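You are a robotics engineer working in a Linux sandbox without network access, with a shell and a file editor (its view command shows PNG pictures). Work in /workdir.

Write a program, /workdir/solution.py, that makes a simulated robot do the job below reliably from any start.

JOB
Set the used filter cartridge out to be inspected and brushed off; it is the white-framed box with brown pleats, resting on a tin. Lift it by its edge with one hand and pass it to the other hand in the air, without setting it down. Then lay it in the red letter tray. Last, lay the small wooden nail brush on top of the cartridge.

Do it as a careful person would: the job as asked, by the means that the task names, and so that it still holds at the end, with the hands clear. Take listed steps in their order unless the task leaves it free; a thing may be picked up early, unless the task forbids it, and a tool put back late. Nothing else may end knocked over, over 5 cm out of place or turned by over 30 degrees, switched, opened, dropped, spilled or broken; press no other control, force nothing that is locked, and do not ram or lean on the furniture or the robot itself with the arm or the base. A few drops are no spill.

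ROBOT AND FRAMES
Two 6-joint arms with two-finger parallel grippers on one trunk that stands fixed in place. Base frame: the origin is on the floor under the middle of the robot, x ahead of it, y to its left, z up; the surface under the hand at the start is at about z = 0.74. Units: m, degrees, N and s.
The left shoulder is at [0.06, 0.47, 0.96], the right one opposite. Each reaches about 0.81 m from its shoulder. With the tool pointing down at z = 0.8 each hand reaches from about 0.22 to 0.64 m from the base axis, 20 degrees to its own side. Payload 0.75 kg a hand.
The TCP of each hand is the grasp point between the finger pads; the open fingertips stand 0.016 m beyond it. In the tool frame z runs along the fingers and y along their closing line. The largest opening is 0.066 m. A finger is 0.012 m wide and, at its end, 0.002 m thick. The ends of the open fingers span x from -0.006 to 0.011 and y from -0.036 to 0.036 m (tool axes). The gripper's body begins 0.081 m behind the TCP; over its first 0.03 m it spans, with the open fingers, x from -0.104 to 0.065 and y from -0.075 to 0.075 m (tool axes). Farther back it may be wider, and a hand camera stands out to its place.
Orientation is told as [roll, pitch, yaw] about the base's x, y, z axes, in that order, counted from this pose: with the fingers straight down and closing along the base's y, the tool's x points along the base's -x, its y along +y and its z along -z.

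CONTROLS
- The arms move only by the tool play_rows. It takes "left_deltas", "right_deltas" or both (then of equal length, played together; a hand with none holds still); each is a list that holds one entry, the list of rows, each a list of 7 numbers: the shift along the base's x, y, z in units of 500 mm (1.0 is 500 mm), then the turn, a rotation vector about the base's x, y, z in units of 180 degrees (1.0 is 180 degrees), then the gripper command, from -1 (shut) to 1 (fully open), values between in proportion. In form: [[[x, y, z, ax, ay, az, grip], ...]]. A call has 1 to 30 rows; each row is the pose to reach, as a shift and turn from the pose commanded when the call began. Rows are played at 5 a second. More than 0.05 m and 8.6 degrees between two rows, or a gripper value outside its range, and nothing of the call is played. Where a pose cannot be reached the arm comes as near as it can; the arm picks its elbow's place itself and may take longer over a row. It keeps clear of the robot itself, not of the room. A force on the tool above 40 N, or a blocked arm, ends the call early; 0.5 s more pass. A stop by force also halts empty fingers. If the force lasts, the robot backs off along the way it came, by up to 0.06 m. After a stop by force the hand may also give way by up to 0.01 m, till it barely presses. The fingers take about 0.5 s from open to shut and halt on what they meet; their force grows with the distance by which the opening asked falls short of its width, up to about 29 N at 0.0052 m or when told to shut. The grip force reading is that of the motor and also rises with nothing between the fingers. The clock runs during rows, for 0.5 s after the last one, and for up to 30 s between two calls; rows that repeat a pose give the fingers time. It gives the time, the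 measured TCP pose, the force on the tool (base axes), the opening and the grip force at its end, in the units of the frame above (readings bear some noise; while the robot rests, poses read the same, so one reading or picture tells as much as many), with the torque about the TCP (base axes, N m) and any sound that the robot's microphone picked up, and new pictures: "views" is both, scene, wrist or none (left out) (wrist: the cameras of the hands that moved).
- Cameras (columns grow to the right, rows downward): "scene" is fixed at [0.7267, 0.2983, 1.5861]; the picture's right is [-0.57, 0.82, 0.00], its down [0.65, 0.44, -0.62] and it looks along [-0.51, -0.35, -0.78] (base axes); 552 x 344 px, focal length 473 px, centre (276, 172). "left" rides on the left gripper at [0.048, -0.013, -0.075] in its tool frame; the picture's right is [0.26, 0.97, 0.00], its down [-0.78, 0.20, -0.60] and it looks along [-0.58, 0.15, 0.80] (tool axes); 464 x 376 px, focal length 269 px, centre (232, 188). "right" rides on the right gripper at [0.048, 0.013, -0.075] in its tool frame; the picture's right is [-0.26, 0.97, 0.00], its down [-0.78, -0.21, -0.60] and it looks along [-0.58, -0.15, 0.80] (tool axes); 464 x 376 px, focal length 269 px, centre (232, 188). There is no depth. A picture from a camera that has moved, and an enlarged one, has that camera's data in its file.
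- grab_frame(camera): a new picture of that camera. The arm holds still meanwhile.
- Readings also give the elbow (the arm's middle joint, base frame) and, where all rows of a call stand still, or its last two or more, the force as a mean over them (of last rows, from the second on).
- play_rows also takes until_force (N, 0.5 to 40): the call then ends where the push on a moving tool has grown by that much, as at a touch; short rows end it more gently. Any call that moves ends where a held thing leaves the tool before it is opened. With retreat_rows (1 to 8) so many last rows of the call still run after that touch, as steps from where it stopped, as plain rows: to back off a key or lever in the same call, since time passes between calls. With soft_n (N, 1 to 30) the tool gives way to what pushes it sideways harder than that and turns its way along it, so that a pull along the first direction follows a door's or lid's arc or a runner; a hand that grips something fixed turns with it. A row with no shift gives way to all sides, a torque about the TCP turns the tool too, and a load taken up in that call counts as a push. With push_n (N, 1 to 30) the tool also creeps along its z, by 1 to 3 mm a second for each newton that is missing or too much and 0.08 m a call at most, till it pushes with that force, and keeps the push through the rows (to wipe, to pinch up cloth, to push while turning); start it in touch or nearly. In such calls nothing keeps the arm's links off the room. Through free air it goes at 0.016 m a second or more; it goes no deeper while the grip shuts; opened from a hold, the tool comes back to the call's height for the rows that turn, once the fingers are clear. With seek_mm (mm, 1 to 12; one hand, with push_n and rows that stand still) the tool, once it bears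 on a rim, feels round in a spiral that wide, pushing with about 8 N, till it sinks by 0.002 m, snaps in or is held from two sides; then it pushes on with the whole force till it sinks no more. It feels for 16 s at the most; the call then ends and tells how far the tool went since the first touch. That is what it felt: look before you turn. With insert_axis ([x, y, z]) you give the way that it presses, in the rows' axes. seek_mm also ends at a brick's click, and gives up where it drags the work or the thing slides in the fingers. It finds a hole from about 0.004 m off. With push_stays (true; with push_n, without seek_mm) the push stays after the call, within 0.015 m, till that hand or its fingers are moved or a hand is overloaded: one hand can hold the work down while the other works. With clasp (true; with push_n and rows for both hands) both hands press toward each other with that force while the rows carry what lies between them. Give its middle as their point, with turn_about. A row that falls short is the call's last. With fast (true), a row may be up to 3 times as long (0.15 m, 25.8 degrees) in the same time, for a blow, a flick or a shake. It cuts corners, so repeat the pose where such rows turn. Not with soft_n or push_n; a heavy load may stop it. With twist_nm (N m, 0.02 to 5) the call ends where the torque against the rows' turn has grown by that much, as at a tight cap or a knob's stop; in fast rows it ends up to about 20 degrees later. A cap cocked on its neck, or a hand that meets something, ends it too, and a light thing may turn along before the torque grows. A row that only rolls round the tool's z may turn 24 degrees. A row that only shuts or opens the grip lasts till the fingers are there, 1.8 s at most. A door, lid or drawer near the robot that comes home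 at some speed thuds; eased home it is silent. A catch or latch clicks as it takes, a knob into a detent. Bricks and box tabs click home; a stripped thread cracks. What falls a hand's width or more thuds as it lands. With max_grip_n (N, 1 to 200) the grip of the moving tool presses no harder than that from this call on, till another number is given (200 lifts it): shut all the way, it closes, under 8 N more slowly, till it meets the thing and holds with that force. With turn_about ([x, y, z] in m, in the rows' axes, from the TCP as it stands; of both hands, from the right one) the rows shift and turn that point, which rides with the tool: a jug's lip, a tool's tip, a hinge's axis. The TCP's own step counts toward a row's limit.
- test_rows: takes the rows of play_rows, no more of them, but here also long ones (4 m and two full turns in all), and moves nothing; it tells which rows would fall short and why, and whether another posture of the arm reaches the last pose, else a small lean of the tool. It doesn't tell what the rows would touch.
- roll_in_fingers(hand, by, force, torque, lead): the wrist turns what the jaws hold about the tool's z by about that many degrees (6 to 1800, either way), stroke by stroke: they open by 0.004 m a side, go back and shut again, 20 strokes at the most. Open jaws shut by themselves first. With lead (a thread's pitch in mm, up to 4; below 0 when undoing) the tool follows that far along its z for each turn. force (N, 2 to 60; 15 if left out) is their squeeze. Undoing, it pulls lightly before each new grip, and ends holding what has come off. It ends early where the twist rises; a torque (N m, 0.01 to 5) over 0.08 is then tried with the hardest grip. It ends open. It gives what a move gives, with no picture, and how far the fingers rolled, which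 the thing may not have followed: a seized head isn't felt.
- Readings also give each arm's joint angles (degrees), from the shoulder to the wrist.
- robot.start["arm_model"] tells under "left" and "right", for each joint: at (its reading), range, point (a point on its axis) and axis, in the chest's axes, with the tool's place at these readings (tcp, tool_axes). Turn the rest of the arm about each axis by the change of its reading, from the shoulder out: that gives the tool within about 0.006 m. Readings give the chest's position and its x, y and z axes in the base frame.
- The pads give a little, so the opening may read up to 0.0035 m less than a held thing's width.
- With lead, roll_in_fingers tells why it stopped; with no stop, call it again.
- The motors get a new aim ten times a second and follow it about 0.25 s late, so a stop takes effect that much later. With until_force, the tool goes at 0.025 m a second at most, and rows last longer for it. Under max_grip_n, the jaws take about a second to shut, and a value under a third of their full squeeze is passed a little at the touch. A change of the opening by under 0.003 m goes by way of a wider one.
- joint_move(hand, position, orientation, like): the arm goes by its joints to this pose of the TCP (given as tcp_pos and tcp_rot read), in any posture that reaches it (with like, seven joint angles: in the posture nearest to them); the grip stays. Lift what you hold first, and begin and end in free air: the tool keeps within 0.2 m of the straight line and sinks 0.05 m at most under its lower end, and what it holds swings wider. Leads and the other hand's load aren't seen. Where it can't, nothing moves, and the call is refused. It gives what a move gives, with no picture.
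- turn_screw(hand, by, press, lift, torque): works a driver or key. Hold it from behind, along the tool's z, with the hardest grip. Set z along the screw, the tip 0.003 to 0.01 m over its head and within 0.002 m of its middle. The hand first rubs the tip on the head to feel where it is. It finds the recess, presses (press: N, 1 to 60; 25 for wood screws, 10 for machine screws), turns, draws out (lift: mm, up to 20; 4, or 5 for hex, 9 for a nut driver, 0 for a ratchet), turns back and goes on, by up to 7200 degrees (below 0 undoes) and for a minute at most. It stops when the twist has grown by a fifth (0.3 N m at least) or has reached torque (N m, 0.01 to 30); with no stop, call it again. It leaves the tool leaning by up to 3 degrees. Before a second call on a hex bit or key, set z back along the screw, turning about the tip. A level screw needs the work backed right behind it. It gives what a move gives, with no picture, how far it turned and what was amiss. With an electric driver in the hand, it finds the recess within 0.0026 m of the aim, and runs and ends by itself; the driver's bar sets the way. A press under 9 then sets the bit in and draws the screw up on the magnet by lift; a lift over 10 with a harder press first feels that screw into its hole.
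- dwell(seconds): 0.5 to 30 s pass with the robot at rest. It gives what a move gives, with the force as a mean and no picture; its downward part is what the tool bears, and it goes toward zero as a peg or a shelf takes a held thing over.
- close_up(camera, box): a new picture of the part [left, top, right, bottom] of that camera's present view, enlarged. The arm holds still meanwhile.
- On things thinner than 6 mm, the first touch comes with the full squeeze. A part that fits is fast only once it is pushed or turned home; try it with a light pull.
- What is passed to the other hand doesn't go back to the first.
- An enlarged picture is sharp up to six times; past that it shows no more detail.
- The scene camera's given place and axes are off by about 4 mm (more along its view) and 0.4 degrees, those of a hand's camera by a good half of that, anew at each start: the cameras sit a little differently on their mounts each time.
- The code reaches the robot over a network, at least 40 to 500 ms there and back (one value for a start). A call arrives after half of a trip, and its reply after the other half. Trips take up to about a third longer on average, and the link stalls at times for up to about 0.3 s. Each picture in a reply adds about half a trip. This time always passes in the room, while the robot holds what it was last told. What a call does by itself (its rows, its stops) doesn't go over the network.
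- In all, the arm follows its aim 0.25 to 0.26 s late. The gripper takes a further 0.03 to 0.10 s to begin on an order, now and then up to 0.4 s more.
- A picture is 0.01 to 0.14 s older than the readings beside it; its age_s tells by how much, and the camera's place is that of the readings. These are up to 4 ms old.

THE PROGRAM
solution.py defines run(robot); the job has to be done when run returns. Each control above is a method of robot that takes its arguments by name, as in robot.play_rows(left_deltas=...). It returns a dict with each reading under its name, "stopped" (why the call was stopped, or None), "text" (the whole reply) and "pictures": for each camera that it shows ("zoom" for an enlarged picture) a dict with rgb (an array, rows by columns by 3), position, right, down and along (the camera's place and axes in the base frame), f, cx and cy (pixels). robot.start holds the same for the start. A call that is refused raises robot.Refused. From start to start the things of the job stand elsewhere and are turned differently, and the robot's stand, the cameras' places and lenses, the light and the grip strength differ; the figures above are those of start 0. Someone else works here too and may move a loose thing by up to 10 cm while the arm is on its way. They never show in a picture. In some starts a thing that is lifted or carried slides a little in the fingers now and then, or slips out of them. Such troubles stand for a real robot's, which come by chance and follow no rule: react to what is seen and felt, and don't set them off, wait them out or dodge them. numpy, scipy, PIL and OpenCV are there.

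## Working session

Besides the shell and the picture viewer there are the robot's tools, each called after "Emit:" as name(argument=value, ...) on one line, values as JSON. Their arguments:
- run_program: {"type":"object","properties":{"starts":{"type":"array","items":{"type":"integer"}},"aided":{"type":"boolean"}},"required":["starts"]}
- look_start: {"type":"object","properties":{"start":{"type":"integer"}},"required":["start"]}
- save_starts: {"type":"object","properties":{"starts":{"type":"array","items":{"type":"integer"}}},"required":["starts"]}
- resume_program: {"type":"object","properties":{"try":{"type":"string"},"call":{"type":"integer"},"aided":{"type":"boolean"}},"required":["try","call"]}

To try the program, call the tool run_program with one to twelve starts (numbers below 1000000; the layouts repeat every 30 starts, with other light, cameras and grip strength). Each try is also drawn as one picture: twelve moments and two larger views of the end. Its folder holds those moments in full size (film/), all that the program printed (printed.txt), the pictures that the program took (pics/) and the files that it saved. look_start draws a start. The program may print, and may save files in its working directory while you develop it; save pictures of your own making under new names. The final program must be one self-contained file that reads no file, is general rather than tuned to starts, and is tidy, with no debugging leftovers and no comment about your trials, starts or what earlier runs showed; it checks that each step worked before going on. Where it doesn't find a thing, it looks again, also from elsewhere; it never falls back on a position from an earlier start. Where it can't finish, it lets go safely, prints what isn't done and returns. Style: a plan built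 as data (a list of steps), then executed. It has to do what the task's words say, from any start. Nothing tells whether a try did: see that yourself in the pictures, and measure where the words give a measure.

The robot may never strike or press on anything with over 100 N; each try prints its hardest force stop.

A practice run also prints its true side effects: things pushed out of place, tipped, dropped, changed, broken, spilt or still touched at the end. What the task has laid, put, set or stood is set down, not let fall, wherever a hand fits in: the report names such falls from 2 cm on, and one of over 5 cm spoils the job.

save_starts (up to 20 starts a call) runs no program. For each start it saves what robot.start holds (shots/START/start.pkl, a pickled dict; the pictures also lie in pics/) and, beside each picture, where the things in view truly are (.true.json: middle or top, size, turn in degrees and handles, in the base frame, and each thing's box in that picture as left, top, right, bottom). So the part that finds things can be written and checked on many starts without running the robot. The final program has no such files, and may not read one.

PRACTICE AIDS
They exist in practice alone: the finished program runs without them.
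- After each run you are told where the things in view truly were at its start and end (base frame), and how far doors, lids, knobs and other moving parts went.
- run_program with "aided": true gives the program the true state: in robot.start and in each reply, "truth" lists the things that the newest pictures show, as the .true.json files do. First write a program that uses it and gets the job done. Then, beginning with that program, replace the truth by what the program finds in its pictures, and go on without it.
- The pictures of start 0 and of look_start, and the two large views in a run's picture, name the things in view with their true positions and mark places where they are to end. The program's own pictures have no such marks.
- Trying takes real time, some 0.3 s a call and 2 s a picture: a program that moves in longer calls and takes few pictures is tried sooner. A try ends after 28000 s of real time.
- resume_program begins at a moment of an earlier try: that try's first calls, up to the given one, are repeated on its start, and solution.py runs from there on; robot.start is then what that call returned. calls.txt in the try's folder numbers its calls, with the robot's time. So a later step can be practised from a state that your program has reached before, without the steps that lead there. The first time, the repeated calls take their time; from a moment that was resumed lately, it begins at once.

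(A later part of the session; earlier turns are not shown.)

Emit:
run_program(starts=[28,17,21,22,31,38], aided=true)

```text
start 28: the program ran to its end; ended at 98 s after 78 calls; force stops 0; side effects: none; picture: runs/012_start28/film.png
truly, at the start (base frame, m): used filter cassette middle [0.52, 0.3, 0.87], turned -90.0 degrees; offcut tray top [0.48, 0.054, 0.744], turned -173.0 degrees; nail brush middle [0.465, -0.262, 0.757], turned -140.0 degrees; letter tray middle [0.48, 0.054, 0.772], turned -173.0 degrees
truly, at the end (base frame, m): used filter cassette middle [0.477, 0.097, 0.764], turned -170.0 degrees; offcut tray top [0.48, 0.054, 0.744], turned -173.0 degrees; nail brush middle [0.465, -0.262, 0.757], turned -140.0 degrees; lid middle [0.521, 0.297, 0.828], turned -90.0 degrees; key ring tin middle [0.521, 0.297, 0.78], turned -90.0 degrees; letter tray middle [0.48, 0.054, 0.772], turned -173.0 degrees
truly, parts that move: amber laser shield slides from 0 (shut) to 165 (open) mm: 165 at the start, 165 to 165 on the way, 165 at the end
 d [0.5 0.  0.2] [ 0.5 -0.   1. ] tcp [-5.5  0.2  1.8]
 42  47.7 slide 0.038 r m0.52 d [0.3 0.  0.8] [-0.1 -0.   0.7] tcp [22.2 -1.5  3.2]
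 44  49.4 shut r [ 0.347 -0.046  0.983] [96.5, 4.7, 46.2] o 0.0407 g 21.7 | cart [0.27, -0.003, 0.99] y-135.0 t2 z[0.966, 1.014] [0.48, 0.054, 0.772]
 47  53.0 passed r [ 0.346 -0.046  0.984] [96.4, 4.4, 46.2] o 0.0407 g 21.9 | cart [0.27, -0.003, 0.99] y-135.0 t2 z[0.967, 1.014] [0.48, 0.054, 0.772]
 51  60.1 watch tray p [0.473 0.037 0.749] yaw -85 tilt 2 share 0.81 err [ -7. -17.   9.] 
 54  64.4 in hand r m0.52 d [1.1 0.  1.1] [ 0.6  0.  -0. ] tcp [20.9 -0.  -1.1]
 55  64.4 watch 0.55 tray [0.474 0.037] rel [-21. -33. 193.] yaw -5.3 tilt 31.3 share 0.63 err [ 4. -3.  0.] | cart [0.447, 0.075, 0.933] y-175.0 t30 z[0.857, 1.009]
 56  66.8 FORCE right [-24.4, -14.8, 1.7]
 57  66.8 watch 0.51 tray [0.474 0.037] rel [-41.   3. 153.] yaw -1.3 tilt 25.2 share 0.75 err [ 3. -3.  1.] | cart [0.481, 0.098, 0.892] y-171.0 t24 z[0.827, 0.957]
 58  68.7 FORCE right [-22.7, -14.4, 3.7]
 60  70.2 in hand r m0.52 d [-0.6  0.   1.3] [0.8 0.  0.4] tcp [21.5 -0.2 -1.3]
 61  70.2 watch 0.52 tray [0.474 0.037] rel [-46.  -1. 101.] yaw -0.2 tilt 25.7 share 0.80 err [ 2. -4.  3.] | cart [0.477, 0.102, 0.838] y-170.0 t23 z[0.774, 0.902]
 62  73.0 FORCE right [-21.6, -14.7, 7.2]
 63  73.0 stood r [0.511 0.024 0.838] [72.5, 0.8, 9.0] o 0.0406 g 22.3 | cart [0.477, 0.099, 0.807] y-170.0 t22 z[0.744, 0.87] [0.48, 0.054, 0.772]
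 65  75.8 open r [0.511 0.024 0.837] [72.3, 1.1, 9.0] o 0.0662 g 0.0 | cart [0.477, 0.097, 0.799] y-170.0 t19 z[0.744, 0.854] [0.48, 0.054, 0.772]
 67  78.8 propped r none 0.00
 67  78.8 edge in tool [-0.     -0.0381 -0.0137] reaching 0.02974498744095242
 68  78.8 steep r [0.51  0.034 0.824] [54.6, -0.4, 9.4] o 0.0662 g 0.0 | cart [0.476, 0.101, 0.796] y-170.0 t17 z[0.744, 0.848] [0.48, 0.054, 0.772]
 69  81.0 FORCE right [28.1, 21.2, -9.7]
 70  81.0 drawn r [0.518 0.022 0.84 ] [54.8, -1.1, 9.3] o 0.0662 g 0.1 | cart [0.478, 0.103, 0.799] y-169.0 t19 z[0.744, 0.854] [0.48, 0.054, 0.772]
 72  84.1 low r [0.512 0.017 0.816] [54.9, -1.0, 9.5] o 0.0662 g 0.0 | cart [0.475, 0.1, 0.787] y-171.0 t12 z[0.744, 0.83] [0.48, 0.054, 0.772]
 73  87.4 FORCE right [25.2, 16.5, -8.4]
 76  92.7 survey p [0.494 0.102 0.754] yaw -83 tilt 1 share 0.69 err [ 17.   5. -10.] 
 76  92.7 in tray 4 10 0.6858181734961493
Stopped: the cartridge does not lie flat in the tray. Not done: check that it lies in the tray; lay the brush on the cartridge.

start 17: the program ran to its end; ended at 137 s after 91 calls; force stops 0; side effects: none; picture: runs/012_start17/film.png
truly, at the start (base frame, m): used filter cassette middle [0.42, 0.15, 0.87], turned -90.0 degrees; offcut tray top [0.46, -0.15, 0.744], turned -90.0 degrees; nail brush middle [0.389, -0.33, 0.757], turned 173.0 degrees; key ring tin middle [0.42, 0.15, 0.78], turned -90.0 degrees; letter tray middle [0.46, -0.15, 0.772], turned -90.0 degrees; grey spacer middle [0.588, 0.084, 0.748], turned -90.0 degrees; metal card middle [0.619, 0.041, 0.743], turned -90.0 degrees; grey spacer middle [0.647, 0.084, 0.748], turned -90.0 degrees; amber laser shield middle [0.822, -0.275, 1.06], slid to 0.165 (shut 0.0, open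 0.165)
truly, at the end (base frame, m): used filter cassette middle [0.461, -0.117, 0.764], turned -89.0 degrees; offcut tray top [0.46, -0.147, 0.744], turned -90.0 degrees; nail brush middle [0.47, -0.128, 0.801], turned -135.0 degrees; lid middle [0.42, 0.149, 0.828], turned -90.0 degrees; key ring tin middle [0.42, 0.149, 0.78], turned -90.0 degrees; letter tray middle [0.46, -0.147, 0.772], turned -90.0 degrees
truly, parts that move: amber laser shield slides from 0 (shut) to 165 (open) mm: 165 at the start, 165 to 165 on the way, 165 at the end
] y-89.0 t32 z[0.774, 0.898]
 54  75.2 stood r [ 0.477 -0.182  0.846] [61.3, 1.5, -3.5] o 0.0396 g 33.1 | cart [0.464, -0.123, 0.805] y-88.0 t31 z[0.744, 0.866] [0.46, -0.15, 0.772]
 56  77.8 open r [ 0.478 -0.182  0.844] [61.0, 0.6, -3.2] o 0.066 g 0.7 | cart [0.465, -0.126, 0.797] y-87.0 t25 z[0.744, 0.851] [0.46, -0.15, 0.772]
 58  80.9 propped r m1.00 d [-1.7 -5.9  0.5] [ 2.3 -0.   1.7] tcp [29.   5.4  8.9]
 58  80.9 edge in tool [-0.0051 -0.038  -0.0154] reaching 0.03137999369982793
 59  80.9 steep r [ 0.473 -0.174  0.824] [46.9, 1.2, -2.8] o 0.066 g 0.6 | cart [0.464, -0.123, 0.793] y-87.0 t21 z[0.744, 0.843] [0.46, -0.15, 0.772]
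 61  84.2 drawn r [ 0.474 -0.188  0.836] [46.5, 0.9, -3.2] o 0.066 g 0.3 | cart [0.463, -0.122, 0.793] y-87.0 t21 z[0.744, 0.842] [0.46, -0.15, 0.772]
 63  87.3 low r [ 0.469 -0.189  0.81 ] [46.7, 2.0, -2.6] o 0.066 g 0.3 | cart [0.461, -0.121, 0.78] y-89.0 t11 z[0.744, 0.816] [0.46, -0.15, 0.772]
 67  96.8 survey p [ 0.46  -0.121  0.751] yaw -4 tilt 3 share 0.59 err [ -1.  -2. -13.] 
 67  96.8 in tray 8 8 3.09874008459015
 67  96.8 on top p [ 0.352 -0.321  0.788] yaw 175 tilt 0 share 0.33 err [-37.   9.  31.] 
 67  96.8 levelled [ 0.4666 -0.131   0.7528]
 68  96.8 find brush p [ 0.379 -0.328  0.757] yaw 173 tilt 0 share 1.01 err [-10.   2.   0.] 
 72 104.5 brush 0.09 p [ 0.385 -0.328  0.752] yaw 168 tilt 0 share 0.97 err [-4.  2. -5.] in tool [ -6.  -0. 105.]
 74 107.2 brush 0.04 p [ 0.387 -0.331  0.751] yaw 168 tilt 3 share 0.95 err [-2. -1. -6.] in tool [-3. -2. 57.]
 77 111.2 brush 0.00 p [ 0.388 -0.333  0.753] yaw 167 tilt 2 share 0.87 err [-1. -3. -4.] in tool [ 1. -1. 11.]
 80 116.1 brush up r [ 0.392 -0.33   0.861] [-0.1, -0.2, -12.0] o 0.0338 g 32.6 | brus [0.394, -0.331, 0.855] y173.0 t1 z[0.837, 0.872] [0.46, -0.147, 0.772]
 81 116.1 still p [ 0.455 -0.154  0.74 ] yaw -3 tilt 0 share 0.98 err [-5. -7.  0.] 
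 82 120.1 FORCE right [-19.2, -16.3, -1.1]
 84 124.3 TEXT right ["stopped in row 8 (right hand): the force on the tool changed by as much as was asked; the commanded pose now lies on the row's line, as far along as the tool got"]
 85 124.3 brush down r [ 0.47  -0.13   0.806] [-0.3, -0.5, 39.9] o 0.0329 g 32.7 | brus [0.47, -0.128, 0.801] y-135.0 t0 z[0.784, 0.818] [0.46, -0.147, 0.772]
 89 131.5 survey p [ 0.459 -0.119  0.752] yaw -4 tilt 2 share 0.68 err [ -2.  -2. -12.] 
 89 131.5 on top p [ 0.472 -0.138  0.794] yaw 40 tilt 0 share 1.02 err [  2. -10.  -7.] 
 89 131.5 levelled [ 0.4663 -0.1252  0.7545]
Done.

start 21: the program ran to its end; ended at 167 s after 93 calls; force stops 0; side effects: none; picture: runs/012_start21/film.png
truly, at the start (base frame, m): used filter cassette middle [0.37, 0.15, 0.87], turned -90.0 degrees; offcut tray top [0.384, -0.135, 0.744], turned -4.0 degrees; nail brush middle [0.449, -0.406, 0.757], turned 34.0 degrees; key ring tin middle [0.37, 0.15, 0.78], turned -90.0 degrees; letter tray middle [0.384, -0.135, 0.772], turned -4.0 degrees; grey spacer middle [0.538, 0.084, 0.748], turned -90.0 degrees; metal card middle [0.569, 0.041, 0.743], turned -90.0 degrees
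truly, at the end (base frame, m): used filter cassette middle [0.387, -0.091, 0.764], turned 177.0 degrees; offcut tray top [0.384, -0.135, 0.744], turned -4.0 degrees; nail brush middle [0.403, -0.084, 0.801], turned 46.0 degrees; lid middle [0.37, 0.15, 0.828], turned -90.0 degrees; key ring tin middle [0.37, 0.15, 0.78], turned -90.0 degrees; letter tray middle [0.384, -0.135, 0.772], turned -4.0 degrees; grey spacer middle [0.538, 0.084, 0.748], turned -90.0 degrees
truly, parts that move: amber laser shield slides from 0 (shut) to 165 (open) mm: 165 at the start, 165 to 165 on the way, 165 at the end
cart [0.389, -0.09, 0.799] y178.0 t19 z[0.744, 0.854] [0.384, -0.135, 0.772]
 53  90.0 propped r m0.30 d [-3.3  0.  -0.5] [ 0.9 -0.   1. ] tcp [31.8 -0.4  9.3]
 53  90.0 edge in tool [ 0.0003 -0.04   -0.0166] reaching 0.03260015965437632
 54  90.0 steep r [ 0.38  -0.159  0.827] [48.6, -2.5, -0.6] o 0.066 g 0.3 | cart [0.389, -0.088, 0.798] y178.0 t18 z[0.744, 0.851] [0.384, -0.135, 0.772]
 56  94.0 drawn r [ 0.38  -0.174  0.84 ] [48.3, -2.9, -0.5] o 0.066 g 0.6 | cart [0.389, -0.089, 0.799] y178.0 t19 z[0.744, 0.853] [0.384, -0.135, 0.772]
 58  97.8 low r [ 0.378 -0.176  0.809] [48.3, -2.1, -0.8] o 0.066 g 0.3 | cart [0.387, -0.088, 0.783] y178.0 t10 z[0.744, 0.823] [0.384, -0.135, 0.772]
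 62 108.1 survey p [ 0.391 -0.086  0.756] yaw -91 tilt 1 share 0.33 err [ 5.  6. -8.] 
 64 111.1 survey p [ 0.394 -0.092  0.754] yaw -92 tilt 2 share 0.31 err [  8.   0. -10.] 
 66 114.1 survey p [ 0.398 -0.088  0.754] yaw -92 tilt 1 share 0.50 err [ 12.   4. -10.] 
 66 114.1 in tray 11 10 0.9493584926780546
 66 114.1 on top none | brus [0.449, -0.406, 0.757] y34.0 t0 z[0.74, 0.774]
 66 114.1 levelled [ 0.4018 -0.0858  0.7563]
 67 114.1 find brush p [ 0.455 -0.395  0.757] yaw 37 tilt 0 share 0.99 err [ 6. 11.  0.] 
 70 122.5 brush 0.09 p [ 0.449 -0.409  0.757] yaw 36 tilt 1 share 0.73 err [ 0. -3.  0.] in tool [ 14. -10.  99.]
 72 125.5 brush 0.04 p [ 0.449 -0.408  0.757] yaw 36 tilt 0 share 0.86 err [-0. -2. -0.] in tool [ 0.  1. 58.]
 75 129.9 brush 0.00 p [ 0.449 -0.408  0.757] yaw 37 tilt 1 share 0.89 err [-0. -2. -0.] in tool [ 0.  1. 12.]
 78 135.3 brush up r [ 0.454 -0.405  0.865] [-0.2, -0.2, 36.6] o 0.0352 g 25.8 | brus [0.455, -0.404, 0.854] y35.0 t1 z[0.837, 0.872] [0.384, -0.135, 0.772]
 79 135.3 still p [ 0.389 -0.137  0.74 ] yaw 85 tilt 0 share 0.63 err [ 5. -2.  0.] 
 82 145.3 TEXT right ["stopped in row 7 (right hand): the force on the tool changed by as much as was asked; the commanded pose now lies on the row's line, as far along as the tool got"]
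 83 145.3 brush down r [ 0.403 -0.085  0.813] [-0.2, -0.7, 48.3] o 0.0352 g 25.7 | brus [0.403, -0.084, 0.801] y46.0 t0 z[0.784, 0.818] [0.384, -0.135, 0.772]
 87 154.4 survey p [ 0.389 -0.092  0.763] yaw -91 tilt 1 share 0.25 err [ 2. -1. -1.] 
 89 157.3 survey p [ 0.395 -0.092  0.753] yaw -92 tilt 2 share 0.29 err [  8.  -1. -11.] 
 91 160.2 survey p [ 0.398 -0.087  0.753] yaw -92 tilt 1 share 0.37 err [ 11.   4. -11.] 
Stopped: the cartridge is not seen in the tray. Not done: lay the brush on the cartridge.

start 22: the program ran to its end; ended at 148 s after 105 calls; force stops 0; side effects: none; picture: runs/012_start22/film.png
truly, at the start (base frame, m): used filter cassette middle [0.42, 0.15, 0.87], turned -90.0 degrees; offcut tray top [0.46, -0.15, 0.744], turned -90.0 degrees; nail brush middle [0.326, -0.327, 0.757], turned -3.0 degrees; letter tray middle [0.46, -0.15, 0.772], turned -90.0 degrees; key ring tin middle [0.42, 0.15, 0.78], turned -90.0 degrees
truly, at the end (base frame, m): used filter cassette middle [0.462, -0.124, 0.764], turned -90.0 degrees; offcut tray top [0.46, -0.15, 0.744], turned -90.0 degrees; nail brush middle [0.463, -0.12, 0.801], turned 42.0 degrees; lid middle [0.42, 0.149, 0.828], turned -90.0 degrees; key ring tin middle [0.42, 0.149, 0.78], turned -90.0 degrees; letter tray middle [0.46, -0.15, 0.772], turned -90.0 degrees
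truly, parts that move: amber laser shield slides from 0 (shut) to 165 (open) mm: 165 at the start, 165 to 165 on the way, 165 at the end
81.7 edge in tool [-0.0055 -0.038  -0.0135] reaching 0.029526230314612264
 63  81.7 steep r [ 0.459 -0.168  0.817] [44.2, -0.7, 1.1] o 0.0661 g 0.0 | cart [0.463, -0.119, 0.793] y-90.0 t21 z[0.744, 0.842] [0.46, -0.15, 0.772]
 65  84.3 drawn r [ 0.459 -0.179  0.829] [43.8, -0.8, 1.1] o 0.0661 g 0.0 | cart [0.463, -0.118, 0.794] y-90.0 t21 z[0.744, 0.843] [0.46, -0.15, 0.772]
 67  87.3 low r [ 0.458 -0.18   0.802] [44.3, -0.8, 1.2] o 0.0661 g 0.0 | cart [0.462, -0.117, 0.781] y-90.0 t11 z[0.744, 0.817] [0.46, -0.15, 0.772]
 71  96.1 survey p [ 0.47  -0.127  0.757] yaw -2 tilt 3 share 0.72 err [ 8. -3. -7.] 
 71  96.1 in tray 9 8 2.5607129228344916
 71  96.1 on top none | brus [0.326, -0.327, 0.757] y-3.0 t0 z[0.74, 0.774]
 71  96.1 levelled [ 0.4633 -0.1198  0.754 ]
 72  96.1 find brush p [ 0.329 -0.342  0.757] yaw 177 tilt 0 share 0.75 err [  3. -15.   0.] 
 75 101.7 brush 0.09 p [ 0.328 -0.33   0.752] yaw 177 tilt 1 share 0.79 err [ 2. -3. -5.] in tool [  1.  13. 105.]
 77 104.0 brush 0.04 none | brus [0.336, -0.416, 0.757] y2.0 t0 z[0.74, 0.774]
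 81 110.7 survey p [ 0.47  -0.127  0.757] yaw -2 tilt 3 share 0.66 err [ 8. -3. -7.] 
 81 110.7 on top none | brus [0.336, -0.416, 0.757] y2.0 t0 z[0.74, 0.774]
 81 110.7 levelled [ 0.4638 -0.1199  0.7544]
 82 110.7 find brush p [ 0.339 -0.43   0.757] yaw 4 tilt 0 share 1.02 err [  3. -14.   0.] 
 86 117.7 brush 0.09 p [ 0.337 -0.418  0.754] yaw 2 tilt 0 share 0.77 err [ 1. -2. -3.] in tool [  4.  13. 104.]
 88 120.1 brush 0.04 p [ 0.337 -0.417  0.754] yaw 2 tilt 0 share 0.90 err [ 1. -1. -3.] in tool [-1.  1. 55.]
 91 123.6 brush 0.00 p [ 0.337 -0.417  0.754] yaw 2 tilt 1 share 0.91 err [ 1. -1. -3.] in tool [-0.  0. 11.]
 94 128.1 brush up r [ 0.344 -0.416  0.865] [0.0, -0.3, 2.0] o 0.0351 g 31.0 | brus [0.344, -0.415, 0.857] y2.0 t1 z[0.839, 0.875] [0.46, -0.15, 0.772]
 95 128.1 still p [ 0.454 -0.146  0.74 ] yaw -2 tilt 0 share 0.95 err [-6.  4.  0.] 
 98 136.2 TEXT right ["stopped in row 7 (right hand): the force on the tool changed by as much as was asked; the commanded pose now lies on the row's line, as far along as the tool got"]
 99 136.2 brush down r [ 0.464 -0.12   0.809] [0.1, -0.1, 41.1] o 0.0351 g 30.9 | brus [0.463, -0.12, 0.801] y42.0 t1 z[0.784, 0.818] [0.46, -0.15, 0.772]
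103 142.7 survey p [ 0.471 -0.125  0.755] yaw -1 tilt 2 share 0.68 err [ 9. -1. -9.] 
103 142.7 on top p [ 0.467 -0.119  0.788] yaw 43 tilt 0 share 0.91 err [  4.   1. -13.] 
103 142.7 levelled [ 0.4625 -0.1218  0.7504]
Done.

start 31: the program ran to its end; ended at 115 s after 94 calls; force stops 0; side effects: none; picture: runs/012_start31/film.png
truly, at the start (base frame, m): used filter cassette middle [0.37, 0.15, 0.87], turned -90.0 degrees; offcut tray top [0.41, -0.15, 0.744], turned -90.0 degrees; nail brush middle [0.446, -0.331, 0.757], turned 13.0 degrees; lid middle [0.37, 0.15, 0.828], turned -90.0 degrees; key ring tin middle [0.37, 0.15, 0.78], turned -90.0 degrees; letter tray middle [0.41, -0.15, 0.772], turned -90.0 degrees; grey spacer middle [0.538, 0.084, 0.748], turned -90.0 degrees; metal card middle [0.569, 0.041, 0.743], turned -90.0 degrees; grey spacer middle [0.597, 0.084, 0.748], turned -90.0 degrees
truly, at the end (base frame, m): used filter cassette middle [0.411, -0.116, 0.764], turned -90.0 degrees; offcut tray top [0.41, -0.15, 0.744], turned -90.0 degrees; nail brush middle [0.418, -0.111, 0.801], turned 45.0 degrees; lid middle [0.37, 0.149, 0.828], turned -90.0 degrees; key ring tin middle [0.37, 0.149, 0.78], turned -90.0 degrees; letter tray middle [0.41, -0.15, 0.772], turned -90.0 degrees; grey spacer middle [0.538, 0.084, 0.748], turned -90.0 degrees
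truly, parts that move: amber laser shield slides from 0 (shut) to 165 (open) mm: 165 at the start, 165 to 165 on the way, 165 at the end
ilt 33.6 share 0.50 err [-4.  5.  5.] | cart [0.411, -0.121, 0.834] y-90.0 t33 z[0.77, 0.898]
 56  63.9 stood r [ 0.408 -0.173  0.838] [58.5, 1.9, 3.8] o 0.0394 g 32.2 | cart [0.415, -0.125, 0.806] y-89.0 t32 z[0.744, 0.868] [0.41, -0.15, 0.772]
 58  66.0 open r [ 0.407 -0.174  0.834] [57.9, 1.5, 4.2] o 0.0662 g 0.7 | cart [0.415, -0.13, 0.797] y-89.0 t24 z[0.744, 0.851] [0.41, -0.15, 0.772]
 60  68.5 propped r m1.00 d [-2.2 -6.3  2.2] [ 2.8  0.  -0.4] tcp [29.   6.9  7.2]
 60  68.5 edge in tool [-0.0053 -0.0366 -0.0162] reaching 0.03215989078023876
 61  68.5 steep r [ 0.403 -0.165  0.818] [44.3, 1.9, 5.0] o 0.0662 g 0.2 | cart [0.412, -0.121, 0.795] y-89.0 t22 z[0.744, 0.846] [0.41, -0.15, 0.772]
 63  70.8 drawn r [ 0.405 -0.179  0.832] [43.9, 1.4, 5.1] o 0.0662 g 0.8 | cart [0.412, -0.12, 0.795] y-89.0 t23 z[0.744, 0.846] [0.41, -0.15, 0.772]
 65  73.5 low r [ 0.404 -0.179  0.803] [44.5, 1.9, 4.7] o 0.0662 g 0.2 | cart [0.412, -0.118, 0.781] y-89.0 t12 z[0.744, 0.818] [0.41, -0.15, 0.772]
 69  81.8 survey p [ 0.422 -0.135  0.75 ] yaw -0 tilt 4 share 0.72 err [ 11. -19. -14.] 
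 69  81.8 in tray 8 8 3.935681977150129
 69  81.8 on top p [0.68  0.451 0.789] yaw 24 tilt 0 share 0.44 err [234. 782.  32.] 
 69  81.8 levelled [ 0.4177 -0.1202  0.7524]
 70  81.8 find brush p [ 0.451 -0.33   0.757] yaw 12 tilt 0 share 1.03 err [5. 1. 0.] 
 74  88.1 brush 0.09 p [ 0.445 -0.338  0.753] yaw 13 tilt 2 share 0.81 err [-1. -7. -4.] in tool [  8.  -8. 104.]
 77  91.3 brush 0.04 p [ 0.445 -0.335  0.755] yaw 14 tilt 3 share 0.89 err [-1. -4. -2.] in tool [ 0.  3. 53.]
 80  94.3 brush 0.00 p [ 0.446 -0.333  0.754] yaw 14 tilt 3 share 0.98 err [ 0. -2. -3.] in tool [-2.  2. 11.]
 83  98.3 brush up r [ 0.447 -0.334  0.863] [0.2, 0.3, 13.9] o 0.0344 g 33.6 | brus [0.448, -0.33, 0.857] y14.0 t1 z[0.839, 0.874] [0.41, -0.15, 0.772]
 84  98.3 still p [ 0.424 -0.16   0.74 ] yaw 3 tilt 0 share 0.92 err [ 14. -10.  -0.] 
 87 105.0 TEXT right ["stopped in row 7 (right hand): the force on the tool changed by as much as was asked; the commanded pose now lies on the row's line, as far along as the tool got"]
 88 105.0 brush down r [ 0.419 -0.118  0.806] [0.1, -0.4, 44.5] o 0.0343 g 32.2 | brus [0.418, -0.111, 0.801] y45.0 t0 z[0.784, 0.818] [0.41, -0.15, 0.772]
 92 110.8 survey p [ 0.423 -0.134  0.75 ] yaw -0 tilt 4 share 0.74 err [ 12. -18. -14.] 
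 92 110.8 on top p [ 0.429 -0.114  0.788] yaw 46 tilt 0 share 0.99 err [ 11.  -3. -13.] 
 92 110.8 levelled [ 0.4179 -0.1215  0.751 ]
Done.

start 38: the program ran to its end; ended at 152 s after 103 calls; force stops 0; side effects: none; picture: runs/012_start38/film.png
truly, at the start (base frame, m): used filter cassette middle [0.37, 0.15, 0.87], turned -90.0 degrees; offcut tray top [0.41, -0.15, 0.744], turned -90.0 degrees; nail brush middle [0.282, -0.401, 0.757], turned 176.0 degrees; key ring tin middle [0.37, 0.15, 0.78], turned -90.0 degrees; grey spacer middle [0.538, 0.084, 0.748], turned -90.0 degrees; letter tray middle [0.41, -0.15, 0.772], turned -90.0 degrees; metal card middle [0.569, 0.041, 0.743], turned -90.0 degrees; metal card middle [0.568, 0.04, 0.74], turned -90.0 degrees; grey spacer middle [0.597, 0.084, 0.748], turned -90.0 degrees
truly, at the end (base frame, m): used filter cassette middle [0.404, -0.114, 0.764], turned -90.0 degrees; offcut tray top [0.41, -0.149, 0.744], turned -90.0 degrees; nail brush middle [0.421, -0.118, 0.801], turned -133.0 degrees; lid middle [0.37, 0.148, 0.828], turned -90.0 degrees; key ring tin middle [0.37, 0.148, 0.78], turned -90.0 degrees; letter tray middle [0.41, -0.149, 0.772], turned -90.0 degrees
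truly, parts that move: amber laser shield slides from 0 (shut) to 165 (open) mm: 165 at the start, 165 to 165 on the way, 165 at the end
] y-90.0 t33 z[0.744, 0.872] [0.41, -0.15, 0.772]
 64  87.9 open r [ 0.418 -0.174  0.862] [62.5, 5.1, -2.0] o 0.0657 g 0.4 | cart [0.4, -0.112, 0.801] y-90.0 t27 z[0.744, 0.857] [0.41, -0.15, 0.772]
 66  91.1 propped r m1.00 d [-1.2 16.3  8. ] [-0.1  0.   0.9] tcp [ 22.6 -16.7   3.9]
 66  91.1 edge in tool [ 0.0163 -0.0309 -0.0119] reaching 0.027871217848259112
 67  91.1 steep r [ 0.426 -0.165  0.853] [48.7, 4.7, -2.0] o 0.0658 g 1.4 | cart [0.406, -0.111, 0.802] y-90.0 t28 z[0.744, 0.859] [0.41, -0.149, 0.772]
 69  94.0 drawn r [ 0.427 -0.176  0.862] [48.8, 4.7, -2.4] o 0.0657 g 0.3 | cart [0.406, -0.111, 0.802] y-90.0 t28 z[0.744, 0.86] [0.41, -0.149, 0.772]
 71  97.1 low r [ 0.425 -0.178  0.835] [48.8, 4.6, -1.9] o 0.0657 g 0.9 | cart [0.403, -0.113, 0.789] y-90.0 t18 z[0.744, 0.834] [0.41, -0.149, 0.772]
 75 106.3 survey p [ 0.393 -0.134  0.739] yaw -5 tilt 4 share 0.39 err [-10. -20. -25.] 
 77 108.8 survey p [ 0.397 -0.144  0.733] yaw -3 tilt 5 share 0.42 err [ -6. -30. -31.] 
 77 108.8 in tray 14 12 4.9287549011339475
 77 108.8 on top none | brus [0.282, -0.401, 0.757] y176.0 t0 z[0.74, 0.774]
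 77 108.8 levelled [ 0.4187 -0.1372  0.7471]
 78 108.8 find brush p [ 0.285 -0.376  0.757] yaw 179 tilt 0 share 0.99 err [ 3. 25.  0.] 
 82 116.3 brush 0.09 p [ 0.27  -0.404  0.753] yaw 173 tilt 1 share 0.74 err [-12.  -3.  -4.] in tool [ 18. -31. 106.]
 84 119.0 brush 0.04 p [ 0.277 -0.406  0.755] yaw 171 tilt 4 share 1.00 err [-5. -5. -2.] in tool [-7.  1. 54.]
 87 123.0 brush 0.00 p [ 0.281 -0.408  0.756] yaw 171 tilt 5 share 0.99 err [-1. -7. -1.] in tool [-7.  1.  8.]
 90 127.8 brush up r [ 0.279 -0.407  0.864] [0.1, 0.3, -8.4] o 0.034 g 25.5 | brus [0.289, -0.405, 0.858] y176.0 t1 z[0.841, 0.876] [0.41, -0.149, 0.772]
 91 127.8 still p [ 0.407 -0.158  0.74 ] yaw 176 tilt 0 share 0.90 err [-3. -9. -0.] 
 94 136.3 TEXT right ["stopped in row 7 (right hand): the force on the tool changed by as much as was asked; the commanded pose now lies on the row's line, as far along as the tool got"]
 95 136.3 brush down r [ 0.42  -0.137  0.804] [0.0, -0.6, 43.1] o 0.0331 g 21.5 | brus [0.421, -0.118, 0.801] y-133.0 t0 z[0.784, 0.818] [0.41, -0.149, 0.772]
 99 143.3 survey p [ 0.391 -0.133  0.739] yaw -6 tilt 4 share 0.38 err [-13. -19. -25.] 
101 145.8 survey p [ 0.397 -0.145  0.734] yaw -3 tilt 4 share 0.43 err [ -7. -31. -30.] 
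101 145.8 on top p [ 0.435 -0.144  0.784] yaw 45 tilt 0 share 0.94 err [ 14. -26. -17.] 
101 145.8 levelled [ 0.4153 -0.1368  0.7464]
Done.
```

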